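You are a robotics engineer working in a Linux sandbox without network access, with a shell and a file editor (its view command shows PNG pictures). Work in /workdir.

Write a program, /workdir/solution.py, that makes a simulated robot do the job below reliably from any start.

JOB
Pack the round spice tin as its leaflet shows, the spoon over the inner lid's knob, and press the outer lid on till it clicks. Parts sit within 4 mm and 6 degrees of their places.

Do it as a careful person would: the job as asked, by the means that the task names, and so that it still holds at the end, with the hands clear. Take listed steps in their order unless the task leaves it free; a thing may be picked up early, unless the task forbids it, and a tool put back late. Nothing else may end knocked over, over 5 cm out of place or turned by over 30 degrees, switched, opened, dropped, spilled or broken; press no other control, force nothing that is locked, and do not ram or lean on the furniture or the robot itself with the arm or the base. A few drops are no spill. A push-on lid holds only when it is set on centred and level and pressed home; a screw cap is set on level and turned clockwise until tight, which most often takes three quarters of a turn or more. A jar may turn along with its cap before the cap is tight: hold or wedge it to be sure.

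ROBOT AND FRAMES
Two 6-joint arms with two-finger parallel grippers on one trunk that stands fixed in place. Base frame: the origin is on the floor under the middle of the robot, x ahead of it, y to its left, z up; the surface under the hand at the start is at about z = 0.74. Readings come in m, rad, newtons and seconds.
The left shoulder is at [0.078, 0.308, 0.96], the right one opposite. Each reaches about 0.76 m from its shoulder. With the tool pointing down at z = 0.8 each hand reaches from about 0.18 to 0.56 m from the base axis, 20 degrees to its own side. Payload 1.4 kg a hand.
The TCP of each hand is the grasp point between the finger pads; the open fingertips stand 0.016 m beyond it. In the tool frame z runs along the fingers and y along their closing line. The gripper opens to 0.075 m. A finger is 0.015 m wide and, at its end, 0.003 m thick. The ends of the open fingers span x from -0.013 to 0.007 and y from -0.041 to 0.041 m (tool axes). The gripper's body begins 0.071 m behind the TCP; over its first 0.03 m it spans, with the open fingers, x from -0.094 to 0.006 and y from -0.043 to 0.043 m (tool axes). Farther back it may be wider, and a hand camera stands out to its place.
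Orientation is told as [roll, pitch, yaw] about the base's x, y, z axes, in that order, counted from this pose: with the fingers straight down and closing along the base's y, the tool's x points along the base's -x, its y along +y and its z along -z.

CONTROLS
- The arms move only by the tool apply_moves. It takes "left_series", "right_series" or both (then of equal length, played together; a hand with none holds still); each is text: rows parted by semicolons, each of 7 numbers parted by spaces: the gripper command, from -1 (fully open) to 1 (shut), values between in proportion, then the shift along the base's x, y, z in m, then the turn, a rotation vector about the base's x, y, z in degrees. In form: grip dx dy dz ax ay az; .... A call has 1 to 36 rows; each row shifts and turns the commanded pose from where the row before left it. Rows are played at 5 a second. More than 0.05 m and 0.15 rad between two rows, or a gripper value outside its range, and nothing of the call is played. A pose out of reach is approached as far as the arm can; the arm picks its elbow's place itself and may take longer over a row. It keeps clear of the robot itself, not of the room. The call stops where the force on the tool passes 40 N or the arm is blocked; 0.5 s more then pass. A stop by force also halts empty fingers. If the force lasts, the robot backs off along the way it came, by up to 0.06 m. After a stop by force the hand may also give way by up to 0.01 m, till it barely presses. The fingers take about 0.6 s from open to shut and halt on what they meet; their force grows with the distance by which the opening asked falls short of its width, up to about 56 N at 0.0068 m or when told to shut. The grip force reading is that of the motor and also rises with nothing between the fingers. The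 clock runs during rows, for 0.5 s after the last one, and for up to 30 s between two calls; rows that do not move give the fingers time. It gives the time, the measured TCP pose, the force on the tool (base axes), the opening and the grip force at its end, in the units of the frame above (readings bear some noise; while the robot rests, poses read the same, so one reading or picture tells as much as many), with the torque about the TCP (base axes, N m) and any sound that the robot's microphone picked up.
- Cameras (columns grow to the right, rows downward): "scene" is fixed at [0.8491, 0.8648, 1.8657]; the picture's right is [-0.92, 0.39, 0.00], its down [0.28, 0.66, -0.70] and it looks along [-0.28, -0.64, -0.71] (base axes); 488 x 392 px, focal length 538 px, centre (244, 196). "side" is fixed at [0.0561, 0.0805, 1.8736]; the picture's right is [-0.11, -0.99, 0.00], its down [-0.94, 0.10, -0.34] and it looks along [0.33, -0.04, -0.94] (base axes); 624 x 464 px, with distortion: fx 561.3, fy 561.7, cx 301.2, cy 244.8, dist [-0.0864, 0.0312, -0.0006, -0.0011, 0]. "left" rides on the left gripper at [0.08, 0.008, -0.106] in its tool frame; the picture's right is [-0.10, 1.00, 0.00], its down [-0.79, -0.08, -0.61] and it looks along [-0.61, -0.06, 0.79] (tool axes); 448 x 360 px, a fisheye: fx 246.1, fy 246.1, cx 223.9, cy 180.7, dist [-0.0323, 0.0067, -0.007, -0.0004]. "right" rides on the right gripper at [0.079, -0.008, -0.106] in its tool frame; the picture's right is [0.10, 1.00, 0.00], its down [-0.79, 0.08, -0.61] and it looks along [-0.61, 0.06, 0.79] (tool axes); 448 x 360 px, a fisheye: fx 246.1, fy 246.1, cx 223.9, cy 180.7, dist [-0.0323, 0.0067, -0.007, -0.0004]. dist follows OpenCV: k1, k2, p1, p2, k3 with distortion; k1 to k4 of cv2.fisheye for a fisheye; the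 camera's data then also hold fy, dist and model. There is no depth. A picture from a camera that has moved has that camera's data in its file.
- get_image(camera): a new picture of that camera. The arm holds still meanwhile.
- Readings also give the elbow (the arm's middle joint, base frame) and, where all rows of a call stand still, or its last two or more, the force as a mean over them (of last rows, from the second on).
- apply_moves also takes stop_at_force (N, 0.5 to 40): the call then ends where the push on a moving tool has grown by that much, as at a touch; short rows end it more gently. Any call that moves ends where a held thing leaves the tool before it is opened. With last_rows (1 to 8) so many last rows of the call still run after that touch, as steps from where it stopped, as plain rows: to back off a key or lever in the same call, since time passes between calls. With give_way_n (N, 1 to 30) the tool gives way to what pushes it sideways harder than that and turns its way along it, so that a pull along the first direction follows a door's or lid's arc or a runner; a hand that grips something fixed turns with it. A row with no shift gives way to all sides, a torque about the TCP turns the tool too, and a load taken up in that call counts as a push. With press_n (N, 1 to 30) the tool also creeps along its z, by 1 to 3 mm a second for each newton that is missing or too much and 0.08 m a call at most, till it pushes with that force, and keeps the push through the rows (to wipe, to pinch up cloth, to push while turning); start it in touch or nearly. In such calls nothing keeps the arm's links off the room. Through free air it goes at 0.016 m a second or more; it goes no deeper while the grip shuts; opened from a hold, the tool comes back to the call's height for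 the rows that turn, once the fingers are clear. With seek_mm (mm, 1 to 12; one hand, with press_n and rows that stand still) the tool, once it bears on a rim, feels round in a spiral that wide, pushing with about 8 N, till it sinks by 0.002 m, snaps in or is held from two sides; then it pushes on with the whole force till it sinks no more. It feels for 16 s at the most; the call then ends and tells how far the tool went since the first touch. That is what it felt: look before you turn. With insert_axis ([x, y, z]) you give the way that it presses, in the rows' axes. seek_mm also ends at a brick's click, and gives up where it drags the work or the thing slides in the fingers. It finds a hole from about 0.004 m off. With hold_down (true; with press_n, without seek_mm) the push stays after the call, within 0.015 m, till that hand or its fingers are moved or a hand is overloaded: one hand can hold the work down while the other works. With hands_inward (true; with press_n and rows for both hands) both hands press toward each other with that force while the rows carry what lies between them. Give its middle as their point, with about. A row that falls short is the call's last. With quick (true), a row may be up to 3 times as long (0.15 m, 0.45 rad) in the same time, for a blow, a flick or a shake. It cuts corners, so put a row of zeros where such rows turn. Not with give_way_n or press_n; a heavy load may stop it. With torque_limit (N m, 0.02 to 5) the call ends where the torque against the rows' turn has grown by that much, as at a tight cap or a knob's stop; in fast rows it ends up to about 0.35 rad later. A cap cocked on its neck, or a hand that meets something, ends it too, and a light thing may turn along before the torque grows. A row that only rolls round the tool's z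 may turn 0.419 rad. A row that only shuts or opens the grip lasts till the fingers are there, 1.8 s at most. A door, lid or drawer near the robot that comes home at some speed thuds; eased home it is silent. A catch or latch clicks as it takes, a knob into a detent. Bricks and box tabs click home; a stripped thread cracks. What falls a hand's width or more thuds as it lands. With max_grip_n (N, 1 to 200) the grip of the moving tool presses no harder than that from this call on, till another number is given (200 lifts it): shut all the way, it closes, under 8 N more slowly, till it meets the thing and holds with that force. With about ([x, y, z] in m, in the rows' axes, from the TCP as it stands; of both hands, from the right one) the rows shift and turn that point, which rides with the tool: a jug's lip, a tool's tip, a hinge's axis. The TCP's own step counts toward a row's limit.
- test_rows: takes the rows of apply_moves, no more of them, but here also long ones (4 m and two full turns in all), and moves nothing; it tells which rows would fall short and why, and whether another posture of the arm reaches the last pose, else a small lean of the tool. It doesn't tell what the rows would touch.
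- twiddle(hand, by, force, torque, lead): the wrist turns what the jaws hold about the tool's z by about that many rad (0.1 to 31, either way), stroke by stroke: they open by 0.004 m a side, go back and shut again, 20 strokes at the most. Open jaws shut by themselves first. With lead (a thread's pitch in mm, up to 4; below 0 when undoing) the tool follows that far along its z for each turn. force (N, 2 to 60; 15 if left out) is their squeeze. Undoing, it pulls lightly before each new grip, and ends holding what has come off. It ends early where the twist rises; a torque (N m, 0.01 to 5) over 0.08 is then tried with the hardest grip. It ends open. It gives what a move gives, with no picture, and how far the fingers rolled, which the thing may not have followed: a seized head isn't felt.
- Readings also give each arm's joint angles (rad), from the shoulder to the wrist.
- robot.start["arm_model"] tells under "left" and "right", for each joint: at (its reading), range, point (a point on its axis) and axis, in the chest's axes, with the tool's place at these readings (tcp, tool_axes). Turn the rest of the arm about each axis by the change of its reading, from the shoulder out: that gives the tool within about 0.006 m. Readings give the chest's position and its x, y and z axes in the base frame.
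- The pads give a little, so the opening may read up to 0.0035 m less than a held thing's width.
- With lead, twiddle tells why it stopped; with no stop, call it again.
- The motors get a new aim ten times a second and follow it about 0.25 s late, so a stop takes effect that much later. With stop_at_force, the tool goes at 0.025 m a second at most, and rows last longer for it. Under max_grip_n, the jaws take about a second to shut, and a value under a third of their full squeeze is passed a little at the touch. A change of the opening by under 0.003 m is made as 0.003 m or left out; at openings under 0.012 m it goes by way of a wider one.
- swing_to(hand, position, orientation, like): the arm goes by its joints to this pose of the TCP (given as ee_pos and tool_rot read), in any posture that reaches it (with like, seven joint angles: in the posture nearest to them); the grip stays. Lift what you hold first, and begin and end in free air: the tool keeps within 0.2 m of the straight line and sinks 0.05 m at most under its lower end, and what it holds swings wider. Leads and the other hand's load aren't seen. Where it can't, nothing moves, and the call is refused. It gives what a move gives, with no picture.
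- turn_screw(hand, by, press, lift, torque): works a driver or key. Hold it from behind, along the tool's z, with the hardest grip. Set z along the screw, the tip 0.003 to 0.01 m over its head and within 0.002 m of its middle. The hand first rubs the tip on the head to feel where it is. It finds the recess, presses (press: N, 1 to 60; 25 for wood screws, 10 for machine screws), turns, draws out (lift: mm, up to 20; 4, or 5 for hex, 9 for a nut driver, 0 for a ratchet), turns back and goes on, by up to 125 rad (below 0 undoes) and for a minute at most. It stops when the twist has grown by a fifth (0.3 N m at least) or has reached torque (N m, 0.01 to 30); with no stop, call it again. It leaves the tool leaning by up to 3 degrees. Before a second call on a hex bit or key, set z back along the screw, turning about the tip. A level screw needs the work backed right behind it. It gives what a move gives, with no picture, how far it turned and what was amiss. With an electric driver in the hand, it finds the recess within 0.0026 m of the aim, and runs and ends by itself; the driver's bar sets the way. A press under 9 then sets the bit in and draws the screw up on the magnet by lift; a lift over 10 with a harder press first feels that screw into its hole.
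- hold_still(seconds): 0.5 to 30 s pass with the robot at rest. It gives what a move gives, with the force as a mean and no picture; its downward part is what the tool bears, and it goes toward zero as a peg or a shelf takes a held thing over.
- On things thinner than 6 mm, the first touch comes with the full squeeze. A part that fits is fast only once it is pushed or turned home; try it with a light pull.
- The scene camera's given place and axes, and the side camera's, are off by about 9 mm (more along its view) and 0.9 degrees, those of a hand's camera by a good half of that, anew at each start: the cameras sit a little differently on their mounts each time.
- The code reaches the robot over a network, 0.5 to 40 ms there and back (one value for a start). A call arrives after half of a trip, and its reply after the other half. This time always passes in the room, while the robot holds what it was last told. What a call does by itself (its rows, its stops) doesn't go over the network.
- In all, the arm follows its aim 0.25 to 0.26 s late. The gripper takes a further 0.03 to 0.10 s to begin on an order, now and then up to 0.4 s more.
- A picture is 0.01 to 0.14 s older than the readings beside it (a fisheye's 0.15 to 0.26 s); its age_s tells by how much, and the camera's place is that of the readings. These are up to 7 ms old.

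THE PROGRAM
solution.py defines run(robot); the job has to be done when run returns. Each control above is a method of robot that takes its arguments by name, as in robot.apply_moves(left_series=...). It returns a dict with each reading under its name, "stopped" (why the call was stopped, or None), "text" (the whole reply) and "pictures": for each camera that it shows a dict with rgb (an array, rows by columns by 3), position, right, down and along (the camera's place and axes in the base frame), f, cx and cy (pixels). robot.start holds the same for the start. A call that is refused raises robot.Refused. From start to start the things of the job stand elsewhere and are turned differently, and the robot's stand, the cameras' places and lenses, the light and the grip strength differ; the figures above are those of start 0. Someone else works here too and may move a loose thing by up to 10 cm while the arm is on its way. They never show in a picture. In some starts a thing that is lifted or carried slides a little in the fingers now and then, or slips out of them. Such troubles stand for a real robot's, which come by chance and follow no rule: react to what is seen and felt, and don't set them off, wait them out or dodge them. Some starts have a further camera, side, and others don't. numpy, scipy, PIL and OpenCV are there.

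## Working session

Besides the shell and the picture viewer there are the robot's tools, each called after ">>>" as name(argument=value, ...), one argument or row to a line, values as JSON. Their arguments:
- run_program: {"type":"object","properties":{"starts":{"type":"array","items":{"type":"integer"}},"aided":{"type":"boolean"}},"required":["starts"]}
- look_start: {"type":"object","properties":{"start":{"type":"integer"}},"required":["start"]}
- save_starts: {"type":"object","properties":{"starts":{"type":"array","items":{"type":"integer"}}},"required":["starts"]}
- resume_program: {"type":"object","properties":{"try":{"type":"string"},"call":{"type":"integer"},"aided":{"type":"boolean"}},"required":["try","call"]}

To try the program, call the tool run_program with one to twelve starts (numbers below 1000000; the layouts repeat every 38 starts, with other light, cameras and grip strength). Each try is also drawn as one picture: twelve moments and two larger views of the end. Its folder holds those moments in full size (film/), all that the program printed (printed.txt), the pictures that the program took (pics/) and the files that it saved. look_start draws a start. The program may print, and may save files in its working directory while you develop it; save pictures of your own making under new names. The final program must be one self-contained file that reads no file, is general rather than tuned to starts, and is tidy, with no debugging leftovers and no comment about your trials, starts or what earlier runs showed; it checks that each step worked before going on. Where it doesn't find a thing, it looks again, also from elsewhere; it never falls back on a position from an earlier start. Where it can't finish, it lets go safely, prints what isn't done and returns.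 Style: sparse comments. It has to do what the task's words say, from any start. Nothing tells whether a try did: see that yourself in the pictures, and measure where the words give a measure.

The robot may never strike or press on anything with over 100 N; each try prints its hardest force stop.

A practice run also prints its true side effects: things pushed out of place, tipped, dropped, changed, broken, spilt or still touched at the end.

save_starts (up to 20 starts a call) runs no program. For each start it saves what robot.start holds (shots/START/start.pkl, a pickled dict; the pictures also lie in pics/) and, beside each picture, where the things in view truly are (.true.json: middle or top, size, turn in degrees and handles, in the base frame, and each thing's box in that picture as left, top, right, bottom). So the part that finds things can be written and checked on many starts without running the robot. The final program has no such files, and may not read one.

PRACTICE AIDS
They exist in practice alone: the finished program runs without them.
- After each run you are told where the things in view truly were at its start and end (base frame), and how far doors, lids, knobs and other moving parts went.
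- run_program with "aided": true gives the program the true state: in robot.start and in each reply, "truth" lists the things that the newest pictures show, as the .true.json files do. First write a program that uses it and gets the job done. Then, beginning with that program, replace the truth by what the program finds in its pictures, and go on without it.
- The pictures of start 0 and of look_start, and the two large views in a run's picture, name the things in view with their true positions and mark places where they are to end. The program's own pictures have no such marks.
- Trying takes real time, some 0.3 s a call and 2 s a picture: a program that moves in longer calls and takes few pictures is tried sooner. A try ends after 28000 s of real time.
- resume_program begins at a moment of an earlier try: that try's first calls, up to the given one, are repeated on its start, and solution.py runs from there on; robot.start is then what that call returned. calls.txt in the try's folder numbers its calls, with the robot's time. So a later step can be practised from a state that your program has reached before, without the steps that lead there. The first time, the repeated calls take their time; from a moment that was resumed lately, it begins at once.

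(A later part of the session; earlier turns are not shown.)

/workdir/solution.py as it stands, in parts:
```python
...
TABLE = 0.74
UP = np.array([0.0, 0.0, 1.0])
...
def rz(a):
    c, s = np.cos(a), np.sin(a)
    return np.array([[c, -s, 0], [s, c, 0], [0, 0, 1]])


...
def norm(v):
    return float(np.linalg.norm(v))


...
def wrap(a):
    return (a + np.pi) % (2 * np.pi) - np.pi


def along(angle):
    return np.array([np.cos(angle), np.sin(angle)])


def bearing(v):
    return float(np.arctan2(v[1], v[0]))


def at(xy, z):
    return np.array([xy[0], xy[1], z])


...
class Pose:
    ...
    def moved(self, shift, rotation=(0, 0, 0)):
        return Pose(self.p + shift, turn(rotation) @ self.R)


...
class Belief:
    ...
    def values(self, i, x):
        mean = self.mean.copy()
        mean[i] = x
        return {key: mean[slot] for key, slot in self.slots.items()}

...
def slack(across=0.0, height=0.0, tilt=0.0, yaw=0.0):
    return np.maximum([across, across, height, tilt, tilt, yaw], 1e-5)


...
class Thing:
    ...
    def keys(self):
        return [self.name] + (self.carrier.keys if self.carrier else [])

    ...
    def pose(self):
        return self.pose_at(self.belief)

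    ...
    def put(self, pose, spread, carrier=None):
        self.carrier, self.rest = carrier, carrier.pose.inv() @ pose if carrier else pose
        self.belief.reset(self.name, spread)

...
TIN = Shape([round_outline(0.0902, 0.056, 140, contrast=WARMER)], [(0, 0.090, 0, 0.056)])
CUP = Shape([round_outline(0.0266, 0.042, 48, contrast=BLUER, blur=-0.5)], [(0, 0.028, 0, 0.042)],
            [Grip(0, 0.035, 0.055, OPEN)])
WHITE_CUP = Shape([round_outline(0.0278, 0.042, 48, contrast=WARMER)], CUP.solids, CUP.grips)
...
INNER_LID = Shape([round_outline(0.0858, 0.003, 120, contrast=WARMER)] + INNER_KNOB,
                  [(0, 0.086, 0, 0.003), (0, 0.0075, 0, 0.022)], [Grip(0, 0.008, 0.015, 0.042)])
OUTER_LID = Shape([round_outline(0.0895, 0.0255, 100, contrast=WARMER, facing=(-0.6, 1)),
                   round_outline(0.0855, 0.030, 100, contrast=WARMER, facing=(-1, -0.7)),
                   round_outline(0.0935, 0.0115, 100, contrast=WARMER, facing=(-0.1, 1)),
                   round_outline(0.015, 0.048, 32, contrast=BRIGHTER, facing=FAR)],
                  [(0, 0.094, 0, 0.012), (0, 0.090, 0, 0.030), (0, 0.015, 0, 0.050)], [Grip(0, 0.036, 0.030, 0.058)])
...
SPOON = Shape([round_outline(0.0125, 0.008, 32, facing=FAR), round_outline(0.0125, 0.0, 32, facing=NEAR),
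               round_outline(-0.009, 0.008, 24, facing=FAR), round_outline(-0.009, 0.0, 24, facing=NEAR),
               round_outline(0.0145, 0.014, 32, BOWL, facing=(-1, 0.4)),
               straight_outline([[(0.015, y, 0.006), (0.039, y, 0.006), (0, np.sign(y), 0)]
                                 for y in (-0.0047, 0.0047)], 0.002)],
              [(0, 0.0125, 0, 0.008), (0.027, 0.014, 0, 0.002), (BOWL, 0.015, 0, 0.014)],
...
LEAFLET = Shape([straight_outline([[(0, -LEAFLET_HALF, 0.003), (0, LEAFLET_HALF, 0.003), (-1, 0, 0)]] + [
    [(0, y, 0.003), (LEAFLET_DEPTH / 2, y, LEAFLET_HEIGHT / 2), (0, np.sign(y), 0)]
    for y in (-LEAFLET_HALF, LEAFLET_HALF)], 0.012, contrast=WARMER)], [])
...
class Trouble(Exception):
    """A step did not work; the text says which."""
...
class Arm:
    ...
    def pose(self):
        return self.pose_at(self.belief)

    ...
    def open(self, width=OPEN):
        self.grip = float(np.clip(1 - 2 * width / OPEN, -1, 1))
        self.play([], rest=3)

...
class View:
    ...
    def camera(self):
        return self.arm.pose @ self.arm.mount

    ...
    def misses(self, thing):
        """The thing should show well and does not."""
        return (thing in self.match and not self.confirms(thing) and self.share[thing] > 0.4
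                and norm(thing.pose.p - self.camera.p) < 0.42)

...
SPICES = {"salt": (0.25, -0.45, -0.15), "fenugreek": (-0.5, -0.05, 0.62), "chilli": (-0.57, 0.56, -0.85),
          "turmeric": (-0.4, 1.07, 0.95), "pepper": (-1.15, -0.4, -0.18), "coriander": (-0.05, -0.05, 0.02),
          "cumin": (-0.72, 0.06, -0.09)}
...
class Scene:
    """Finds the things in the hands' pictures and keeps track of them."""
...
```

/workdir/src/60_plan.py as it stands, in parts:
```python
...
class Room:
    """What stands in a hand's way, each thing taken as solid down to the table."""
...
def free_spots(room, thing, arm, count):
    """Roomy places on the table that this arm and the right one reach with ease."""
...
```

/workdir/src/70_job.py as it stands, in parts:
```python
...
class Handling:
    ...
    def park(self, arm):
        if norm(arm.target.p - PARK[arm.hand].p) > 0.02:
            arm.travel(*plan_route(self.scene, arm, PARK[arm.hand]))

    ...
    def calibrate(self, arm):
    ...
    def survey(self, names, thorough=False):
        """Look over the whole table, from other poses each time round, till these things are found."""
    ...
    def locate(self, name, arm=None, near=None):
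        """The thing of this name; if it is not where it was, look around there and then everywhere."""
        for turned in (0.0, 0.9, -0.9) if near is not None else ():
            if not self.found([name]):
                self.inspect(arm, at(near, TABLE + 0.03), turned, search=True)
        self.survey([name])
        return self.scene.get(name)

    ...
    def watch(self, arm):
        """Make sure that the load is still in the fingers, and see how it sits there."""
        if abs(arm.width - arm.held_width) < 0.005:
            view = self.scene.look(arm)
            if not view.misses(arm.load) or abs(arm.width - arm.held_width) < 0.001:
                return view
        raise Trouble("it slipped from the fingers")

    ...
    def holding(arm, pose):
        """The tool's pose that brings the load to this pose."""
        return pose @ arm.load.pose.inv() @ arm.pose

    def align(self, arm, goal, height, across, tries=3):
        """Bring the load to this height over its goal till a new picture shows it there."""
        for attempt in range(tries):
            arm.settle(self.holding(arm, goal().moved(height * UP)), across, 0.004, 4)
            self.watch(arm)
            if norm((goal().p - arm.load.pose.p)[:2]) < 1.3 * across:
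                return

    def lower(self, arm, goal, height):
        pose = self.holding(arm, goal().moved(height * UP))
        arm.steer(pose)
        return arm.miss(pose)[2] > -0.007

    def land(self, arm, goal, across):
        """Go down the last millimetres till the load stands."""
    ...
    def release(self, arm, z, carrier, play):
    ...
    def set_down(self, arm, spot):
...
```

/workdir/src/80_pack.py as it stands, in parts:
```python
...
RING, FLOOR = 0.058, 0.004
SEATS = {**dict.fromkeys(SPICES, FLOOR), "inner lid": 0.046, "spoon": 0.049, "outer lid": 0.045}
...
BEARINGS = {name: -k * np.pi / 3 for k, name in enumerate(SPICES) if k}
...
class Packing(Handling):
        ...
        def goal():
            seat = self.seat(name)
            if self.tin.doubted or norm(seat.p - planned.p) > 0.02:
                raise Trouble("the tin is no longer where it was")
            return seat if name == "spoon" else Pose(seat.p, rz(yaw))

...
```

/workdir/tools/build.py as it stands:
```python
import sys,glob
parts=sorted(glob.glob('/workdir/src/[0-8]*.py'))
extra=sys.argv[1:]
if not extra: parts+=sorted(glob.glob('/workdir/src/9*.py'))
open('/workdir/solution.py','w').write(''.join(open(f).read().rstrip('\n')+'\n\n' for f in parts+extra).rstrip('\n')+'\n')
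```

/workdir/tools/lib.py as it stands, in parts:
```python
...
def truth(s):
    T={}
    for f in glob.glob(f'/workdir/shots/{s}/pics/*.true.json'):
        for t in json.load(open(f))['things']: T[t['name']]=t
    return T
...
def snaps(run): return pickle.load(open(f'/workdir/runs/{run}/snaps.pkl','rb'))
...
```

```bash
cd /workdir && df -h . | tail -1 && cat runs/009_start0/calls.txt | head -5 && cat >> src/80_pack.py <<'EOF'

    def close(self, arm, goal):
        self.go(arm, self.holding(arm, goal().moved(0.035 * UP)))
        self.watch(arm)
        self.align(arm, goal, 0.035, 0.001, 2)
        self.lower(arm, goal, 0.018)
        self.align(arm, goal, 0.018, 0.0007, 3)
        self.lower(arm, goal, 0.004)
        self.watch(arm)
        self.land(arm, goal, 0.002)
        self.watch(arm)
        self.release(arm, TABLE + SEATS["outer lid"], self.tin, 0.02)

    def recover(self, name):
        for arm in self.scene.arms.values():
            if arm.load and abs(arm.width - arm.held_width) < 0.005:
                spot = free_spots(Room(self.scene), arm.load, arm, 1)[0]
                self.set_down(arm, Pose(spot, rz(bearing(arm.load.pose.R[:, 0]))))
            elif arm.load:
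                thing, arm.load = arm.load, None
                thing.put(Pose(at(thing.xy, TABLE)), slack(0.01))
                thing.doubted, thing.sightings = True, 0
                arm.open()
                self.locate(name, arm, thing.xy)
            elif arm.grip > 0.9:
                arm.open(arm.width + 0.02)

    def run(self):
        for arm in self.scene.arms.values():
            self.calibrate(arm)
        self.survey(NAMES, thorough=True)
        for name in NAMES[1:]:
            for attempt in range(5):
                try:
                    self.pack(name)
                    break
                except Trouble as trouble:
                    print(f"{name}: {trouble}")
                    self.recover(name)
            else:
                return
        self.park(self.right)
EOF
cat > exp/dbg.py <<'EOF'
import pickle, time, sys, traceback
TRUE_NAME={'tin':'round spice tin','inner lid':'flat inner lid','outer lid':'deep outer lid','spoon':'brass spice spoon',**{n:n+' cup' for n in SPICES}}
def f1(v): return '['+' '.join('%5.1f'%x for x in v)+']'
class Rec:
    def __init__(s,robot):
        s.r=robot; s.log=[('start',{},s.slim(robot.start))]; s.last=robot.start; s.start=robot.start; s.Refused=robot.Refused; s.truth={}; s.fresh=set(); s.note(robot.start); s.snaps=[]; s.lines=[]; s.job=None; s.name='tin'
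    def slim(s,out): return {**{k:v for k,v in out.items() if k!='arm_model'},'pictures':{c:{k:v for k,v in p.items() if k!='rgb'} for c,p in out.get('pictures',{}).items()}}
    def note(s,out):
        for t in out.get('truth',[]): s.truth[t['name']]=t
        if 'truth' in out: s.fresh={t['name'] for t in out['truth']}
    def say(s,*a): s.lines.append('%3d '%(len(s.log)-1)+' '.join(map(str,a)))
    def __getattr__(s,n):
        def f(**k):
            out=getattr(s.r,n)(**k); s.log.append((n,k,s.slim(out))); s.note(out)
            if 'left_ee_pos' in out:
                s.last=out; ex=[l for l in out['text'].split('\n') if l and not l.startswith(('left','right','chest','time','picture','truth'))]
                if ex and n!='get_image' or out.get('stopped'): s.say('!!',out.get('stopped'),ex)
            return out
        return f
    def true(s,n):
        tr=s.truth.get(TRUE_NAME.get(n))
        if tr:
            yaw=np.radians(tr['yaw']); return at(np.array(tr['centre'][:2])-.0285*(n=='spoon')*along(yaw),tr['foot_top_z'][0]),yaw,tr['tilt']
    def save(s):
        pickle.dump(s.log,open('log.pkl','wb')); pickle.dump(s.snaps,open('snaps.pkl','wb')); open('trace.txt','w').write('\n'.join(s.lines)+'\n')
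def state(S):
    B=S.belief; nm={c:n for n,c in S.spices.items()}; sh={TIN:'tin',CUP:'cup',WHITE_CUP:'white',INNER_LID:'inner',OUTER_LID:'outer',SPOON:'spoon',LEAFLET:'leaflet'}
    return dict(mean=B.mean.copy(),cov=B.covariance.astype(np.float64),slots=dict(B.slots),
      arms={h:dict(q=a.q,lag=a.lag,width=a.width,mount=(a.mount.p,a.mount.R),reading=(a.reading.p,a.reading.R),load=a.load and a.load.name) for h,a in S.arms.items()},
      things=[dict(key=t.name,name=nm.get(t,t.name),shape=sh[t.shape],rest=(t.rest.p,t.rest.R) if t.known else None,carrier=t.carrier and t.carrier.keys[0],doubted=t.doubted,sightings=t.sightings,colours=list(t.colours)) for t in S.things+[S.leaflet]])
_look=Scene.look
def look(S,arm,*a,**k):
    rb=S.robot; st=state(S); t0=time.process_time(); v=_look(S,arm,*a,**k); fr=sys._getframe(1); tags=[]
    while fr and len(tags)<3: tags.append(fr.f_code.co_name); fr=fr.f_back
    tag='<'.join(t for t in tags if t not in('run','pack','watch','<genexpr>'))[:22]
    nm={c:n for n,c in S.spices.items()}; st.update(call=len(rb.log)-1,hand=arm.hand,tag=tag,target=rb.name,truth=dict(rb.truth),fresh=set(rb.fresh),after={nm.get(t,t.name):(t.pose.p,t.pose.R,v.match.get(t)) for t in S.things if t.known},cam=(v.camera.p,v.camera.R)); rb.snaps.append(st)
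    t=S.spices.get(rb.name) or next((x for x in S.things if x.name==rb.name),None); txt=''
    if t and t.known and S.tin.known:
        rel=t.pose.p-S.tin.pose.p; txt='%-5s est%s m%.2f/%.2f'%(rb.name[:5],f1(rel*1000),v.match.get(t,-1),v.match.get(S.tin,-1)); tr,tt=rb.true(rb.name),rb.true('tin')
        if t.carrier is arm: txt+=' tilt%.1f'%np.degrees(np.arccos(min(1,t.pose.R[2,2])))
        if tr and tt: txt+=' err%s%s t%d'%(f1((rel-tr[0]+tt[0])*1000),'' if TRUE_NAME[rb.name] in rb.fresh else '(old)',tr[2])+(' yaw%.1f'%np.degrees(wrap(bearing(t.pose.R[:,0])-tr[1])) if t.shape is SPOON else '')
    rb.say(arm.hand[0],'%-22s'%tag,txt,'F%s w%.1f %.1fs'%(f1(arm.force),arm.width*1000,time.process_time()-t0),' '.join('?%s:%.2f'%(nm.get(x,x.name)[:5],v.match[x]) for x in S.things if v.misses(x)))
    return v
Scene.look=look
_pack=Packing.pack
def pack(J,name,*a,**k): J.scene.robot.name=name; return _pack(J,name,*a,**k)
Packing.pack=pack
_plan=plan_carry
def plan_carry(S,t,goal):
    c=_plan(S,t,goal); S.robot.say('PLAN',S.robot.name,c.arm.hand,'cost %.1f pitch %.0f turned %.0f yaw %.0f x %.3f'%(c.cost,np.degrees(c.pitch),np.degrees(c.turned),np.degrees(c.yaw),c.grip.point[0]),'spot',c.spot); return c
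plan_carry=plan_carry
_init=Trouble.__init__
def summary(rb):
    if not rb.true('tin'): return
    tin=rb.true('tin')[0]; P={n:rb.true(n)[0]-tin for n in TRUE_NAME if rb.true(n)}
    ring=[n for n in SPICES if n in BEARINGS and norm(P[n][:2])<.08]; a=bearing(np.sum([P[n][:2]@rz(BEARINGS[n])[:2,:2] for n in ring],0)) if ring else 0
    E={n:norm(P[n][:2]-(RING*along(a+BEARINGS[n]) if n in SPICES and n in BEARINGS else 0))*1000 for n in P if n!='tin'}
    print('ERR',' '.join('%s %.1f'%(n[:3],e) for n,e in E.items()),'spoonyaw %.1f'%np.degrees(wrap(rb.true('spoon')[1]-a-BEARINGS['spoon'])),'z',' '.join('%.0f'%(P[n][2]*1000) for n in ('inner lid','spoon','outer lid')))
def run(robot):
    rb=Rec(robot); t0=time.process_time(); global print; plain=print
    def print(*a): plain(*a); rb.say('>>',*a)
    try: J=rb.job=Packing(rb); main(J,rb) if 'main' in globals() else J.run()
    except Exception: print(traceback.format_exc()[-900:])
    finally:
        try: summary(rb)
        except Exception as e: print('no summary',e)
        print('calls',len(rb.log),'pics',len(rb.snaps),'t %.0f cpu %.0f'%(rb.last['time_s'],time.process_time()-t0)); rb.save()
EOF
sed -i '/^_init=/d; /^plan_carry=plan_carry/d' exp/dbg.py; sed -i 's/global print; plain=print/global print; import builtins; plain=builtins.print/' exp/dbg.py; python3 tools/build.py exp/dbg.py && python3 -c "
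import solution"
```

```text
/dev/vda        252G  6.2G   76G   8% /
1 2.6 s apply_moves
2 4.1 s apply_moves
3 4.1 s get_image
4 9.0 s apply_moves
5 9.0 s get_image
```

>>> run_program(
  starts=[0,2,5,9],
  aided=true,
)

```text
start 0: the program ran to its end; ended at 886 s after 728 calls; force stops 0; side effects: none; picture: runs/011_start0/film.png
truly, at the start (base frame, m): round spice tin middle [0.487, -0.097, 0.768], turned -86.0 degrees; salt cup middle [0.284, 0.165, 0.761], turned 14.0 degrees; turmeric cup middle [0.335, 0.073, 0.761], turned 174.0 degrees; chilli cup middle [0.558, 0.303, 0.761], turned -73.0 degrees; fenugreek cup middle [0.562, 0.074, 0.761], turned -179.0 degrees; cumin cup middle [0.441, 0.095, 0.761], turned -47.0 degrees; coriander cup middle [0.501, 0.198, 0.761], turned -58.0 degrees; pepper cup middle [0.287, 0.284, 0.761], turned 109.0 degrees; flat inner lid middle [0.35, -0.342, 0.751], turned -161.0 degrees; brass spice spoon middle [0.336, -0.131, 0.747], turned 57.0 degrees; deep outer lid middle [0.619, -0.369, 0.765], turned 43.0 degrees; upright skewer middle [0.575, 0.565, 0.82], turned -90.0 degrees; three-armed handle middle [0.637, 0.44, 0.756], turned -90.0 degrees; upright skewer middle [0.645, 0.565, 0.82], turned -90.0 degrees; skewer peg board middle [0.645, 0.565, 0.751], turned -90.0 degrees
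truly, at the end (base frame, m): round spice tin middle [0.486, -0.098, 0.768], turned -87.0 degrees; salt cup middle [0.487, -0.099, 0.765], turned -25.0 degrees; turmeric cup middle [0.43, -0.084, 0.765], turned 94.0 degrees; chilli cup middle [0.442, -0.137, 0.765], turned -177.0 degrees; fenugreek cup middle [0.494, -0.157, 0.765], turned -176.0 degrees; cumin cup middle [0.543, -0.115, 0.765], turned -112.0 degrees; coriander cup middle [0.526, -0.054, 0.765], turned -132.0 degrees; pepper cup middle [0.47, -0.045, 0.765], turned 166.0 degrees; flat inner lid middle [0.486, -0.099, 0.797], turned -128.0 degrees; brass spice spoon middle [0.509, -0.079, 0.796], turned 43.0 degrees; deep outer lid middle [0.487, -0.098, 0.811], turned 75.0 degrees; upright skewer middle [0.575, 0.565, 0.82], turned -90.0 degrees; three-armed handle middle [0.637, 0.44, 0.756], turned -90.0 degrees; upright skewer middle [0.645, 0.565, 0.82], turned -90.0 degrees
pepper: it is no longer where it was
pepper: it does not go in
coriander: it does not go in
ERR inn 1.0 out 1.0 spo 2.2 sal 1.4 fen 6.4 chi 2.4 tur 2.2 pep 4.0 cor 4.3 cum 1.5 spoonyaw -0.8 z 46 49 46
calls 729 pics 202 t 886 cpu 76

start 2: the program ran to its end; ended at 576 s after 396 calls; force stops 0; side effects: none; picture: runs/011_start2/film.png
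truly, at the start (base frame, m): round spice tin middle [0.449, -0.074, 0.768], turned -63.0 degrees; salt cup middle [0.272, 0.272, 0.761], turned -86.0 degrees; turmeric cup middle [0.253, 0.048, 0.761], turned -178.0 degrees; chilli cup middle [0.431, 0.188, 0.761], turned -123.0 degrees; fenugreek cup middle [0.265, -0.042, 0.761], turned 130.0 degrees; cumin cup middle [0.457, 0.29, 0.761], turned -13.0 degrees; coriander cup middle [0.525, 0.145, 0.761], turned -30.0 degrees; pepper cup middle [0.261, 0.146, 0.761], turned 145.0 degrees; flat inner lid middle [0.281, -0.323, 0.751], turned -86.0 degrees; brass spice spoon middle [0.221, -0.158, 0.747], turned -17.0 degrees; deep outer lid middle [0.496, -0.339, 0.765], turned 97.0 degrees; upright skewer middle [0.525, 0.565, 0.82], turned -90.0 degrees; three-armed handle middle [0.587, 0.44, 0.756], turned -90.0 degrees; upright skewer middle [0.595, 0.565, 0.82], turned -90.0 degrees; skewer peg board middle [0.595, 0.565, 0.751], turned -90.0 degrees
truly, at the end (base frame, m): round spice tin middle [0.449, -0.073, 0.768], turned -63.0 degrees; salt cup middle [0.45, -0.074, 0.765], turned -159.0 degrees; turmeric cup middle [0.392, -0.062, 0.765], turned 87.0 degrees; chilli cup middle [0.41, -0.116, 0.765], turned 163.0 degrees; fenugreek cup middle [0.466, -0.128, 0.765], turned -144.0 degrees; cumin cup middle [0.304, 0.027, 0.767], turned -52.0 degrees; coriander cup middle [0.489, -0.03, 0.765], turned -69.0 degrees; pepper cup middle [0.433, -0.021, 0.765], turned -151.0 degrees; flat inner lid middle [0.281, -0.323, 0.751], turned -86.0 degrees; brass spice spoon middle [0.221, -0.158, 0.747], turned -17.0 degrees; deep outer lid middle [0.496, -0.339, 0.765], turned 97.0 degrees; spice tin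 leaflet middle [0.698, -0.006, 0.873], turned -90.0 degrees
fenugreek: it is no longer where it was
pepper: it slipped from the fingers
cumin: it slipped from the fingers
lution.py", line 1369, in watch
    raise Trouble("it slipped from the fingers")
<run_path>.Trouble: it slipped from the fingers

During handling of the above exception, another exception occurred:

Traceback (most recent call last):
  File "solution.py", line 1597, in run
    try: J=rb.job=Packing(rb); main(J,rb) if 'main' in globals() else J.run()
                                                                      ~~~~~^^
  File "solution.py", line 1533, in run
    self.recover(name)
    ~~~~~~~~~~~~^^^^^^
  File "solution.py", line 1518, in recover
    self.locate(name, arm, thing.xy)
    ~~~~~~~~~~~^^^^^^^^^^^^^^^^^^^^^
  File "solution.py", line 1321, in locate
    self.survey([name])
    ~~~~~~~~~~~^^^^^^^^
  File "solution.py", line 1308, in survey
    raise Trouble("not found: " + ", ".join(name for name in names if not self.found([name])))
<run_path>.Trouble: not found: cumin

ERR inn 301.2 out 270.1 spo 266.5 sal 1.4 fen 0.6 chi 0.2 tur 1.4 pep 3.6 cor 0.9 cum 230.9 spoonyaw -64.7 z 0 0 0
calls 397 pics 122 t 576 cpu 61

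start 5: the program ran to its end; ended at 552 s after 412 calls; force stops 0; side effects: none; picture: runs/011_start5/film.png
truly, at the start (base frame, m): round spice tin middle [0.443, -0.2, 0.768], turned -96.0 degrees; salt cup middle [0.42, 0.086, 0.761], turned -4.0 degrees; turmeric cup middle [0.241, -0.027, 0.761], turned 56.0 degrees; chilli cup middle [0.516, 0.169, 0.761], turned -2.0 degrees; fenugreek cup middle [0.529, -0.032, 0.761], turned 107.0 degrees; cumin cup middle [0.381, 0.187, 0.761], turned -119.0 degrees; coriander cup middle [0.365, -0.01, 0.761], turned -70.0 degrees; pepper cup middle [0.288, 0.092, 0.761], turned 67.0 degrees; flat inner lid middle [0.351, -0.42, 0.751], turned -94.0 degrees; brass spice spoon middle [0.266, -0.249, 0.747], turned -130.0 degrees; deep outer lid middle [0.583, -0.471, 0.765], turned -22.0 degrees
truly, at the end (base frame, m): round spice tin middle [0.441, -0.198, 0.768], turned -96.0 degrees; salt cup middle [0.442, -0.198, 0.765], turned -36.0 degrees; turmeric cup middle [0.39, -0.171, 0.765], turned -36.0 degrees; chilli cup middle [0.394, -0.227, 0.765], turned -97.0 degrees; fenugreek cup middle [0.442, -0.257, 0.765], turned -8.0 degrees; cumin cup middle [0.493, -0.227, 0.765], turned 121.0 degrees; coriander cup middle [0.492, -0.166, 0.765], turned -86.0 degrees; pepper cup middle [0.438, -0.138, 0.765], turned 78.0 degrees; flat inner lid middle [0.441, -0.196, 0.797], turned -58.0 degrees; brass spice spoon middle [0.466, -0.181, 0.796], turned 32.0 degrees; deep outer lid middle [0.442, -0.198, 0.811], turned 11.0 degrees; upright skewer middle [0.525, 0.465, 0.82], turned -90.0 degrees; upright skewer middle [0.595, 0.465, 0.82], turned -90.0 degrees; three-armed handle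 middle [0.587, 0.34, 0.756], turned -90.0 degrees; skewer peg board middle [0.595, 0.465, 0.751], turned -90.0 degrees; upright skewer middle [0.665, 0.465, 0.82], turned -90.0 degrees
cumin: it is no longer where it was
ERR inn 2.0 out 1.0 spo 2.1 sal 1.0 fen 1.3 chi 2.8 tur 0.5 pep 2.4 cor 2.2 cum 1.8 spoonyaw 0.2 z 46 49 46
calls 413 pics 123 t 552 cpu 46

start 9: the program ran to its end; ended at 380 s after 276 calls; force stops 0; side effects: none; picture: runs/011_start9/film.png
truly, at the start (base frame, m): round spice tin middle [0.475, -0.075, 0.768], turned -90.0 degrees; salt cup middle [0.334, 0.194, 0.761], turned 1.0 degrees; turmeric cup middle [0.305, -0.01, 0.761], turned -177.0 degrees; chilli cup middle [0.616, 0.078, 0.761], turned -71.0 degrees; fenugreek cup middle [0.51, 0.168, 0.761], turned -10.0 degrees; cumin cup middle [0.374, 0.099, 0.761], turned -109.0 degrees; coriander cup middle [0.7, 0.273, 0.761], turned 83.0 degrees; pepper cup middle [0.602, 0.301, 0.761], turned -8.0 degrees; flat inner lid middle [0.381, -0.31, 0.751], turned -93.0 degrees; brass spice spoon middle [0.345, -0.142, 0.747], turned 109.0 degrees; deep outer lid middle [0.615, -0.354, 0.765], turned -96.0 degrees; upright skewer middle [0.575, 0.565, 0.82], turned -90.0 degrees; three-armed handle middle [0.637, 0.44, 0.756], turned -90.0 degrees; upright skewer middle [0.645, 0.565, 0.82], turned -90.0 degrees
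truly, at the end (base frame, m): round spice tin middle [0.474, -0.074, 0.768], turned -90.0 degrees; salt cup middle [0.478, -0.076, 0.765], turned -32.0 degrees; turmeric cup middle [0.305, -0.01, 0.761], turned -177.0 degrees; chilli cup middle [0.616, 0.078, 0.761], turned -71.0 degrees; fenugreek cup middle [0.272, 0.086, 0.761], turned 146.0 degrees; cumin cup middle [0.374, 0.099, 0.761], turned -109.0 degrees; coriander cup middle [0.7, 0.273, 0.761], turned 83.0 degrees; pepper cup middle [0.602, 0.301, 0.761], turned -8.0 degrees; flat inner lid middle [0.381, -0.31, 0.751], turned -93.0 degrees; brass spice spoon middle [0.345, -0.142, 0.747], turned 109.0 degrees; deep outer lid middle [0.615, -0.354, 0.765], turned -96.0 degrees; upright skewer middle [0.575, 0.565, 0.82], turned -90.0 degrees; three-armed handle middle [0.637, 0.44, 0.756], turned -90.0 degrees; upright skewer middle [0.645, 0.565, 0.82], turned -90.0 degrees
fenugreek: it is no longer where it was
fenugreek: the right arm was stopped on its way (stopped in row 11 (right hand): the held thing left the tool; the commanded pose is now the measured one)
fenugreek: it slipped from the fingers
fenugreek: it does not go in
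fenugreek: it does not go in
ERR inn 253.7 out 313.5 spo 152.8 sal 4.5 fen 312.3 chi 264.8 tur 128.1 pep 360.7 cor 356.2 cum 234.3 spoonyaw 49.0 z 0 0 0
calls 277 pics 81 t 380 cpu 35
```

```bash
cd /workdir; ls runs/011_start0 | head; cut -c1-150 runs/011_start5/trace.txt | sed 's/  */ /g'
```

```text
calls.txt
film
film.png
log.pkl
pics
printed.txt
snaps.pkl
solution.py
trace.txt
 3 r survey tin est[ 0.0 0.0 0.0] m0.93/0.93 err[ 0.0 0.0 0.0] t0 F[ -1.7 -0.1 -1.1] w74.9 1.2s 
 5 r survey tin est[ 0.0 0.0 0.0] m0.79/0.79 err[ 0.0 0.0 0.0] t0 F[ 1.4 0.6 0.4] w74.9 0.4s 
 7 r survey tin est[ 0.0 0.0 0.0] m0.66/0.66 err[ 0.0 0.0 0.0] t0 F[ 1.1 0.8 -0.2] w74.9 0.4s 
 9 r survey tin est[ 0.0 0.0 0.0] m0.94/0.94 err[ 0.0 0.0 0.0] t0 F[ -1.9 -0.6 -0.3] w74.9 0.6s 
 11 r survey tin est[ 0.0 0.0 0.0] m0.97/0.97 err[ 0.0 0.0 0.0] t0 F[ 1.7 1.7 0.4] w74.9 0.4s 
 14 l survey tin est[ 0.0 0.0 0.0] m0.92/0.92 err[ 0.0 0.0 0.0] t0 F[ -1.7 1.0 0.6] w74.9 1.7s 
 16 l survey tin est[ 0.0 0.0 0.0] m0.81/0.81 err[ 0.0 0.0 0.0] t0 F[ -1.2 0.7 -1.2] w74.9 0.5s 
 18 l survey tin est[ 0.0 0.0 0.0] m-1.00/-1.00 err[ 0.0 0.0 0.0] t0 F[ -1.8 0.0 -0.4] w74.9 0.6s 
 20 l survey tin est[ 0.0 0.0 0.0] m0.67/0.67 err[ 0.0 0.0 0.0] t0 F[ -1.2 1.3 -1.3] w74.9 0.4s 
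 22 l survey tin est[ 0.0 0.0 0.0] m0.86/0.86 err[ 0.0 0.0 0.0] t0 F[ 0.5 0.2 -1.1] w74.9 0.4s 
 22 PLAN salt right cost 1.0 pitch 20 turned 47 yaw 14 x 0.000 spot None
 26 r take<fetch salt est[-22.9 286.2 0.3] m0.90/-1.00 err[ 0.1 0.2 0.3] t0 F[ -1.6 -1.9 -0.7] w74.9 0.1s 
 28 r take<fetch salt est[-22.9 286.2 0.3] m0.77/-1.00 err[ 0.1 0.2 0.3] t0 F[ 0.8 -0.7 0.4] w74.9 0.1s 
 37 r take<fetch salt est[-24.9 285.8 63.3] m0.67/-1.00 tilt0.7 err[ -0.9 0.8 0.3] t1 F[ 0.0 0.5 -1.3] w54.4 0.2s 
 39 r insert salt est[ -1.7 -3.0 61.9] m0.79/0.87 tilt1.6 err[ -0.7 0.0 -0.1] t1 F[ 0.9 0.8 -0.2] w54.4 0.2s 
 42 r align<insert salt est[ -1.3 -0.1 63.0] m0.82/0.87 tilt0.2 err[ -0.3 0.9 -0.0] t1 F[ 2.0 0.1 -1.3] w54.4 0.2s 
 46 r insert salt est[ 2.0 0.7 63.0] m0.79/0.93 tilt0.8 err[ -0.0 0.7 1.0] t2 F[ 0.5 0.1 0.2] w54.4 0.1s 
 50 r align<insert salt est[ -0.3 0.7 64.4] m0.82/0.98 tilt0.1 err[ -0.3 0.7 0.4] t1 F[ -1.1 -0.7 -0.5] w54.4 0.2s 
 53 r align<insert salt est[ -0.5 0.4 51.5] m0.82/0.90 tilt0.0 err[ -0.5 0.4 0.5] t1 F[ -0.7 0.7 -0.5] w54.4 0.1s 
 55 r insert salt est[ 0.2 0.5 29.8] m0.85/0.82 tilt0.1 err[ 0.2 0.5 -0.2] t1 F[ -0.3 0.7 0.8] w54.4 0.1s 
 57 r insert salt est[ -0.3 0.2 11.7] m0.76/0.83 tilt0.1 err[ -0.3 0.2 -0.3] t1 F[ -0.5 0.2 0.3] w54.4 0.1s 
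 61 r release salt est[ 0.6 -0.2 4.4] m0.54/0.87 err[ 0.6 0.8 0.4] t0 F[ 0.1 0.0 -2.1] w60.1 0.2s 
 61 PLAN fenugreek right cost 4.2 pitch 20 turned 30 yaw -84 x 0.000 spot None
 64 r take<fetch fenug est[ 85.5 168.7 0.4] m0.88/0.95 err[ -0.5 0.7 0.4] t0 F[ -2.2 -1.5 0.7] w74.9 0.1s 
 66 r take<fetch fenug est[ 85.5 168.7 0.4] m0.79/1.00 err[ -0.5 0.7 0.4] t0 F[ 1.2 -0.3 0.2] w74.9 0.1s 
 71 r take<fetch fenug est[ 78.4 164.1 50.2] m0.97/0.74 tilt0.9 err[ -0.6 0.1 3.2] t2 F[ -0.1 0.7 -1.2] w53.3 0.1s 
 73 r insert fenug est[ 1.2 -53.4 59.6] m0.81/0.65 tilt1.1 err[ -0.8 0.6 3.6] t3 F[ 0.7 1.0 -0.4] w53.3 0.2s 
 76 r align<insert fenug est[ 3.4 -57.3 61.7] m0.88/0.75 tilt0.5 err[ -0.6 1.7 2.7] t2 F[ 3.2 0.5 -1.1] w53.3 0.2s 
 79 r align<insert fenug est[ 4.7 -57.7 52.7] m0.84/0.67 tilt0.5 err[ -0.3 1.3 2.7] t2 F[ 1.7 0.5 -0.2] w53.3 0.2s 
 81 r insert fenug est[ 7.7 -57.0 35.5] m0.84/0.72 tilt1.5 err[ 0.7 2.0 3.5] t2 F[ -1.6 1.3 0.3] w53.3 0.2s 
 83 r insert fenug est[ 5.2 -57.1 13.1] m0.72/0.71 tilt0.7 err[ 0.2 1.9 3.1] t2 F[ 0.4 0.1 0.3] w53.3 0.2s 
 91 r release fenug est[ 0.4 -58.9 4.5] m0.94/0.74 err[ 0.4 1.1 0.5] t0 F[ 0.6 0.5 -1.5] w59.4 0.2s 
 91 PLAN chilli left cost 5.6 pitch 8 turned -16 yaw -64 x 0.000 spot [ 0.27 -0.125 0.74 ]
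 95 l take<fetch chill est[ 72.4 369.9 0.7] m0.88/0.95 err[ -0.6 0.9 0.7] t0 F[ -2.4 0.8 -1.1] w74.9 0.1s 
 97 l take<fetch chill est[ 72.4 369.8 0.7] m0.85/0.69 err[ -0.6 0.8 0.7] t0 F[ -0.8 -0.3 0.8] w74.9 0.1s 
102 l take<fetch chill est[ 65.7 371.6 54.1] m0.82/0.84 tilt0.2 err[ -1.3 -0.4 3.1] t2 F[ -1.1 0.9 -1.6] w53.3 0.1s 
104 l set_down<fetch chill est[-172.4 77.3 60.0] m0.81/0.69 tilt0.4 err[ -0.4 0.3 2.0] t1 F[ -1.2 2.1 -0.7] w53.3 0.1s 
111 l release<set_down<fetch chill est[-172.0 75.8 0.5] m1.00/0.70 err[ -0.0 0.8 0.5] t0 F[ 0.4 0.3 -1.4] w71.3 0.1s 
111 PLAN chilli right cost 2.4 pitch 8 turned 60 yaw 12 x 0.000 spot None
115 r take<fetch chill est[-171.9 75.6 0.3] m1.00/0.77 err[ 0.1 0.6 0.3] t0 F[ -1.1 0.1 -1.0] w74.9 0.2s 
117 r take<fetch chill est[-171.9 75.6 0.2] m0.92/0.74 err[ 0.1 0.6 0.2] t0 F[ -0.2 0.4 1.0] w74.9 0.1s 
122 r take<fetch chill est[-178.6 71.8 62.2] m0.85/0.80 tilt1.1 err[ -0.6 0.8 2.2] t1 F[ 0.1 -0.6 -2.4] w54.0 0.2s 
124 r insert chill est[-54.1 -26.5 64.7] m0.79/0.95 tilt0.6 err[ -0.1 0.5 2.7] t2 F[ -0.9 -0.1 0.1] w54.0 0.2s 
127 r align<insert chill est[-50.8 -29.5 63.9] m0.82/0.93 tilt0.1 err[ 0.2 0.5 2.9] t2 F[ -0.9 -0.7 -0.9] w54.0 0.2s 
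130 r align<insert chill est[-49.7 -29.5 50.3] m0.85/0.96 tilt0.2 err[ -0.7 0.5 3.3] t2 F[ -0.2 0.0 -1.0] w54.0 0.2s 
132 r insert chill est[-48.3 -29.2 31.1] m0.80/0.82 tilt0.7 err[ -0.3 0.8 3.1] t1 F[ 0.7 0.4 1.0] w54.0 0.1s 
134 r insert chill est[-49.6 -29.5 12.8] m0.60/0.97 tilt0.1 err[ -0.6 0.5 3.8] t2 F[ 0.3 0.2 -0.7] w54.0 0.3s 
142 r release chill est[-48.3 -29.7 4.5] m0.91/0.98 err[ -1.3 -0.7 0.5] t0 F[ 0.1 0.3 -0.9] w59.8 0.2s 
142 PLAN turmeric right cost 3.4 pitch 0 turned 46 yaw -49 x 0.000 spot None
145 r take<fetch turme est[-201.1 173.8 0.7] m0.79/0.89 err[ -0.1 -0.2 0.7] t0 F[ -0.6 -0.9 0.0] w74.9 0.1s 
147 r take<fetch turme est[-201.1 173.8 0.7] m0.83/0.93 err[ -0.1 -0.2 0.7] t0 F[ 0.0 0.2 1.3] w74.9 0.1s 
151 r take<fetch turme est[-204.6 169.9 59.0] m0.85/0.88 tilt0.6 err[ -1.6 -0.1 3.0] t1 F[ -0.1 0.8 -2.5] w54.0 0.1s 
153 r insert turme est[-53.6 25.7 67.5] m0.71/0.79 tilt2.3 err[ -2.6 -1.3 1.5] t1 F[ -0.6 0.4 0.0] w54.0 0.4s 
155 r align<insert turme est[-51.7 28.2 62.9] m0.78/0.75 tilt0.7 err[ -2.7 -0.8 1.9] t2 F[ 0.2 0.5 -1.3] w54.0 0.2s 
158 r align<insert turme est[-50.3 27.8 50.8] m0.72/0.84 tilt0.4 err[ -2.3 -1.2 1.8] t2 F[ 0.7 1.0 -0.1] w54.0 0.2s 
160 r insert turme est[-49.2 28.3 30.6] m0.58/0.72 tilt0.4 err[ -2.2 -0.7 1.6] t2 F[ 1.4 -0.4 -0.5] w54.0 0.2s 
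162 r insert turme est[-49.7 28.0 11.6] m0.56/0.86 tilt0.6 err[ -1.7 -1.0 1.6] t2 F[ -0.3 0.0 -0.4] w54.0 0.2s 
166 r release turme est[-52.7 27.2 4.5] m0.65/0.82 err[ -0.7 0.2 0.5] t0 F[ -0.6 -0.6 -0.7] w59.8 0.2s 
166 PLAN pepper right cost 3.5 pitch 15 turned 70 yaw 82 x 0.000 spot None
169 r take<fetch peppe est[-155.8 292.4 0.6] m0.98/-1.00 err[ -1.8 -0.6 0.6] t0 F[ -0.1 -0.4 -0.6] w74.9 0.1s 
171 r take<fetch peppe est[-155.8 292.4 0.6] m0.81/-1.00 err[ -1.8 -0.6 0.6] t0 F[ -0.4 0.0 1.0] w74.9 0.1s 
176 r take<fetch peppe est[-160.1 286.7 53.5] m0.88/-1.00 tilt1.1 err[ -2.1 -0.3 3.5] t2 F[ 1.3 0.1 -2.1] w54.7 0.1s 
178 r insert peppe est[ 2.1 56.8 67.0] m0.91/0.52 tilt0.7 err[ -0.9 -0.2 4.0] t2 F[ -1.5 0.1 -0.2] w54.7 0.4s 
181 r align<insert peppe est[ -0.3 56.6 66.1] m0.91/0.66 tilt0.3 err[ -0.3 -0.4 4.1] t2 F[ 0.3 0.9 -0.5] w54.7 0.2s 
185 r align<insert peppe est[ -1.4 58.0 49.5] m0.94/0.76 tilt0.1 err[ -0.4 0.0 3.5] t2 F[ -0.7 0.2 0.7] w54.7 0.2s 
187 r insert peppe est[ 0.3 59.5 31.0] m0.91/0.72 tilt0.3 err[ -0.7 -0.5 4.0] t1 F[ -0.1 -1.6 -0.2] w54.7 0.1s 
189 r insert peppe est[ -1.6 58.5 12.6] m0.81/0.56 tilt0.5 err[ -0.6 -0.5 2.6] t2 F[ 1.5 -1.4 0.2] w54.7 0.1s 
197 r release peppe est[ -4.3 59.5 4.7] m0.96/0.57 err[ -0.3 -0.5 0.7] t0 F[ -0.3 -0.8 -1.0] w60.8 0.2s 
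197 PLAN coriander right cost 2.9 pitch 15 turned 44 yaw 27 x 0.000 spot None
200 r take<fetch coria est[-78.0 191.5 1.1] m0.79/0.87 err[ -1.0 0.5 1.1] t0 F[ -0.9 -0.4 0.0] w74.9 0.1s 
202 r take<fetch coria est[-78.0 191.5 1.1] m0.75/0.89 err[ -1.0 0.5 1.1] t0 F[ -0.2 0.0 1.1] w74.9 0.1s 
207 r take<fetch coria est[-82.4 185.2 57.0] m1.00/0.88 tilt0.6 err[ -1.4 0.2 4.0] t2 F[ -0.6 -0.6 -2.1] w54.4 0.1s 
209 r insert coria est[ 52.4 29.8 68.2] m1.00/0.86 tilt0.6 err[ -0.6 -1.2 4.2] t2 F[ 0.0 -0.6 -0.3] w54.4 0.2s 
211 r align<insert coria est[ 48.1 31.4 63.6] m1.00/0.82 tilt0.4 err[ -1.9 -0.6 4.6] t2 F[ 0.2 -0.4 -0.1] w54.4 0.2s 
213 r align<insert coria est[ 49.7 31.5 53.9] m1.00/0.83 tilt0.1 err[ -0.3 -0.5 4.9] t2 F[ 0.2 0.8 0.1] w54.4 0.2s 
215 r insert coria est[ 48.0 30.9 30.1] m1.00/0.87 tilt0.1 err[ -1.0 -1.1 4.1] t2 F[ -0.1 -0.3 -0.1] w54.4 0.2s 
217 r insert coria est[ 46.9 30.4 13.1] m0.60/0.83 tilt0.3 err[ -1.1 -0.6 4.1] t2 F[ -0.2 -0.6 0.2] w54.4 0.2s 
225 r release coria est[ 49.5 31.2 4.7] m0.83/0.73 err[ -0.5 -0.8 0.7] t0 F[ 0.0 -0.5 -0.9] w60.5 0.2s 
225 PLAN cumin left cost 7.2 pitch 8 turned -19 yaw -44 x 0.000 spot [0.33 0.04 0.74]
229 l take<fetch cumin est[-62.1 388.3 0.6] m0.92/0.59 err[ -1.1 0.3 0.6] t0 F[ -1.0 0.7 1.2] w74.9 0.3s 
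231 l take<fetch cumin est[-62.1 388.3 0.7] m0.73/0.48 err[ -1.1 0.3 0.7] t0 F[ 0.4 -0.3 0.5] w74.9 0.2s 
236 l take<fetch cumin est[-69.4 390.8 59.8] m0.88/0.60 tilt0.7 err[ -1.4 -0.2 3.8] t2 F[ 0.3 0.4 -1.1] w54.0 0.4s 
238 l set_down<fetch cumin est[-111.8 239.3 61.0] m0.91/1.00 tilt1.3 err[ -0.8 -0.7 3.0] t0 F[ 0.2 0.0 -0.5] w54.0 0.4s ?coria:0.06
246 l release<set_down<fetch cumin est[-113.2 241.2 0.7] m1.00/0.94 err[ -2.2 0.2 0.7] t0 F[ 0.3 -0.5 -0.6] w72.0 0.2s 
246 PLAN cumin right cost 4.2 pitch 8 turned 52 yaw -31 x 0.000 spot None
250 r take<fetch cumin est[-113.0 241.2 0.6] m1.00/1.00 err[ -2.0 0.2 0.6] t0 F[ -1.6 -1.8 0.5] w74.9 0.1s 
252 r take<fetch cumin est[-170.9 260.4 0.7] m0.88/-1.00 err[ -1.9 0.4 0.7] t0 F[ 1.7 -0.1 -0.3] w74.9 0.6s 
252 >> cumin: it is no longer where it was
254 r survey<locate<fetch cumin est[-170.8 260.1 0.6] m0.82/0.76 err[ -1.8 0.1 0.6] t0 F[ -2.1 0.2 -0.9] w74.9 0.6s 
254 PLAN cumin right cost 4.3 pitch 8 turned 69 yaw -31 x 0.000 spot None
257 r take<fetch cumin est[-170.5 260.2 0.6] m1.00/-1.00 err[ -1.5 0.2 0.6] t0 F[ -0.5 -1.7 -0.6] w74.9 0.1s 
259 r take<fetch cumin est[-170.5 260.2 0.6] m0.92/-1.00 err[ -1.5 0.2 0.6] t0 F[ -0.5 -0.2 0.4] w74.9 0.0s 
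264 r take<fetch cumin est[-173.3 254.9 55.2] m1.00/-1.00 tilt1.2 err[ -2.3 0.9 3.2] t2 F[ -0.6 0.3 -0.3] w54.7 0.1s 
266 r insert cumin est[ 49.5 -22.9 67.2] m0.79/0.65 tilt0.4 err[ -0.5 0.1 4.2] t2 F[ -0.4 0.2 -0.3] w54.7 0.7s ?coria:0.33 ?sa
269 r align<insert cumin est[ 51.5 -25.2 63.9] m0.82/0.89 tilt0.5 err[ -0.5 -0.2 3.9] t2 F[ -2.9 -0.8 -0.7] w54.7 0.7s ?coria:0.25 ?sa
274 r align<insert cumin est[ 51.6 -27.9 48.2] m0.85/0.72 tilt0.5 err[ -0.4 0.1 4.2] t2 F[ -0.4 -0.2 -0.6] w54.7 0.7s ?coria:0.23 ?sa
276 r insert cumin est[ 52.8 -28.3 33.1] m0.71/0.78 tilt0.5 err[ -1.2 0.7 4.1] t2 F[ -0.5 0.2 0.1] w54.7 0.5s ?coria:0.25
278 r insert cumin est[ 50.3 -27.6 13.0] m0.59/0.84 tilt0.8 err[ -0.7 0.4 4.0] t3 F[ -0.1 -0.3 -0.2] w54.7 0.5s ?coria:0.40
282 r release cumin est[ 50.8 -28.7 4.6] m0.77/0.78 err[ -1.2 -0.7 0.6] t0 F[ -0.5 -0.2 -0.2] w60.8 0.5s ?coria:0.29
282 PLAN inner lid right cost 1.1 pitch 8 turned -23 yaw 14 x 0.000 spot None
285 r take<fetch inner est[-91.8 -220.3 0.9] m1.00/0.69 err[ -0.8 -1.3 0.9] t0 F[ 0.2 -0.7 0.4] w42.8 0.2s 
287 r take<fetch inner est[-91.8 -220.3 0.9] m1.00/0.53 err[ -0.8 -1.3 0.9] t0 F[ 0.1 -0.3 0.3] w42.8 0.2s 
291 r take<fetch inner est[-98.2 -218.9 59.6] m0.98/0.66 tilt1.4 err[ -1.2 -0.9 3.6] t1 F[ 0.8 0.7 -1.9] w14.8 0.2s 
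293 r insert inner est[ -1.8 0.4 69.4] m0.90/0.97 tilt0.3 err[ -1.8 -0.6 2.4] t0 F[ -1.9 0.2 -0.2] w14.8 0.1s 
295 r align<insert inner est[ -0.1 0.7 70.4] m0.87/0.97 tilt0.3 err[ -1.1 -0.3 2.4] t0 F[ -1.4 0.3 -0.9] w14.8 0.1s 
297 r align<insert inner est[ -0.1 0.7 64.4] m0.89/0.97 tilt0.1 err[ -1.1 -0.3 2.4] t0 F[ -0.5 0.6 -0.1] w14.8 0.1s 
299 r insert inner est[ 1.5 0.8 55.2] m0.88/0.74 tilt0.4 err[ -1.5 -0.2 4.2] t1 F[ -0.2 1.4 1.3] w14.8 0.1s 
305 r release inner est[ -0.0 -0.1 47.0] m0.69/0.92 err[ -2.0 -1.1 1.0] t0 F[ 0.3 0.7 -0.1] w32.8 0.1s 
305 PLAN spoon right cost 12.0 pitch 0 turned 50 yaw 1 x 0.000 spot [0.33250369 0.00954924 0.74 ]
308 r take<fetch spoon est[-158.3 -26.3 1.4] m0.91/0.89 err[ -0.6 -0.2 1.4] t0 yaw-0.5 F[ 0.1 0.3 0.7] w46.4 0.2s 
310 r take<fetch spoon est[-158.3 -26.4 1.4] m0.91/0.91 err[ -0.6 -0.2 1.4] t0 yaw-0.5 F[ -0.3 0.2 0.6] w46.4 0.1s 
314 r take<fetch spoon est[-163.1 -31.4 66.4] m0.73/0.96 tilt1.3 err[ -1.2 -0.2 2.4] t1 yaw-15.5 F[ -0.5 -0.3 -1.4] w23.0 0.4s 
316 r set_down<fetch spoon est[-108.0 209.8 61.1] m0.76/0.96 tilt0.4 err[ -2.4 -0.8 3.1] t0 yaw-14.9 F[ -0.3 -1.3 0.4] w23.0 0.1s 
324 r release<set_down<fetch spoon est[-109.5 211.1 0.7] m0.86/1.00 err[ -2.3 0.5 0.7] t0 yaw-16.1 F[ 0.3 0.2 -1.9] w41.0 0.1s 
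324 PLAN spoon right cost 4.9 pitch 0 turned 0 yaw 32 x 0.026 spot None
327 r take<fetch spoon est[-109.2 211.2 0.7] m0.77/0.88 err[ -1.9 0.5 0.7] t0 yaw-16.1 F[ 0.2 0.4 0.4] w30.2 0.1s 
329 r take<fetch spoon est[-109.1 211.1 0.7] m0.78/0.73 err[ -1.9 0.4 0.7] t0 yaw-16.1 F[ 0.4 0.4 -0.1] w30.2 0.1s 
337 r take<fetch spoon est[-114.1 205.1 41.1] m0.97/0.76 tilt2.1 err[ -2.6 -0.4 4.1] t2 yaw-0.3 F[ -1.3 -0.2 -0.6] w9.0 0.2s 
339 r insert spoon est[ 5.8 -1.0 83.4] m0.90/0.80 tilt0.9 err[ -1.0 -0.9 2.4] t1 yaw-0.5 F[ -1.8 -0.5 0.3] w9.0 0.2s 
344 r align<insert spoon est[ -2.4 -1.0 81.2] m0.89/0.77 tilt0.7 err[ -1.5 -1.5 2.2] t1 yaw-1.0 F[ -1.9 -1.4 -1.0] w9.0 0.1s 
348 r align<insert spoon est[ -0.5 1.2 81.1] m0.90/0.85 tilt0.5 err[ -1.6 -1.3 2.1] t0 yaw-0.9 F[ -2.4 0.0 -0.8] w9.0 0.1s 
354 r align<insert spoon est[ -0.4 0.3 65.8] m0.79/0.86 tilt0.6 err[ -0.5 -1.2 1.8] t1 yaw-0.9 F[ 1.7 0.4 -0.5] w9.0 0.1s 
356 r insert spoon est[ -0.9 -0.2 59.3] m0.85/0.80 tilt0.4 err[ -0.0 -1.7 1.3] t0 yaw-0.9 F[ 1.8 0.7 -0.3] w9.0 0.1s 
364 r insert spoon est[ -1.1 -1.0 77.8] m0.87/0.80 tilt0.5 err[ -0.2 -0.5 0.8] t0 yaw-1.0 F[ 2.1 0.8 -0.7] w9.0 0.1s 
367 r align<insert spoon est[ 0.4 -0.5 78.6] m0.87/0.83 tilt0.5 err[ -0.7 -1.0 0.6] t0 yaw-1.0 F[ -0.7 -0.6 -0.9] w9.0 0.1s 
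370 r align<insert spoon est[ -0.0 -0.4 71.5] m0.84/0.78 tilt0.3 err[ -0.1 -0.9 0.5] t0 yaw-1.1 F[ 0.0 -0.4 -0.1] w9.0 0.1s 
372 r insert spoon est[ 1.7 0.2 63.3] m0.81/0.81 tilt0.6 err[ -0.4 -0.3 0.3] t1 yaw-1.0 F[ 0.0 -0.5 -0.2] w9.0 0.1s 
377 r release spoon est[ -0.0 0.8 49.6] m0.99/0.83 err[ -0.8 -1.1 0.6] t0 yaw-0.0 F[ 0.0 -0.2 -1.3] w20.9 0.1s 
377 PLAN outer lid right cost 2.2 pitch 25 turned -18 yaw 15 x 0.000 spot None
380 r take<fetch outer est[139.9 -271.8 0.3] m0.68/-1.00 err[ -1.1 -1.8 0.3] t0 F[ -1.4 -0.5 1.0] w58.0 0.1s 
382 r take<fetch outer est[139.9 -271.8 0.3] m0.52/-1.00 err[ -1.1 -1.8 0.3] t0 F[ -0.8 0.3 0.8] w58.0 0.1s 
388 r take<fetch outer est[127.8 -269.7 40.0] m0.53/-1.00 tilt1.9 err[ -1.2 -0.7 4.0] t2 F[ 0.4 0.0 -2.3] w31.0 0.1s 
390 r close outer est[ -4.8 -0.6 69.7] m0.64/-1.00 tilt1.8 err[ -2.8 2.4 4.7] t2 F[ 1.3 0.1 -1.1] w31.0 0.1s 
395 r align<close outer est[ -0.8 -0.4 78.7] m0.66/-1.00 tilt0.1 err[ -1.8 2.6 2.7] t1 F[ 0.6 0.2 -2.0] w31.0 0.1s 
400 r align<close outer est[ 0.2 0.1 63.9] m0.66/-1.00 tilt0.7 err[ -1.8 3.1 1.9] t0 F[ 1.8 0.8 -0.8] w31.0 0.1s 
402 r close outer est[ 1.0 0.5 56.2] m0.62/-1.00 tilt0.9 err[ -2.0 3.5 2.2] t1 F[ -0.4 0.5 3.1] w31.0 0.1s 
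408 r close outer est[ 0.6 1.7 50.5] m0.68/-1.00 tilt1.2 err[ -1.4 2.7 7.5] t3 F[ -4.6 -0.3 13.1] w31.0 0.1s 
411 r release<close outer est[ 0.8 2.8 45.9] m0.65/0.00 err[ -0.2 2.8 -0.1] t0 F[ 1.0 0.3 -0.4] w50.8 0.1s 
412 >> ERR inn 2.0 out 1.0 spo 2.1 sal 1.0 fen 1.3 chi 2.8 tur 0.5 pep 2.4 cor 2.2 cum 1.8 spoonyaw 0.2 z 46 49 46
412 >> calls 413 pics 123 t 552 cpu 46
```

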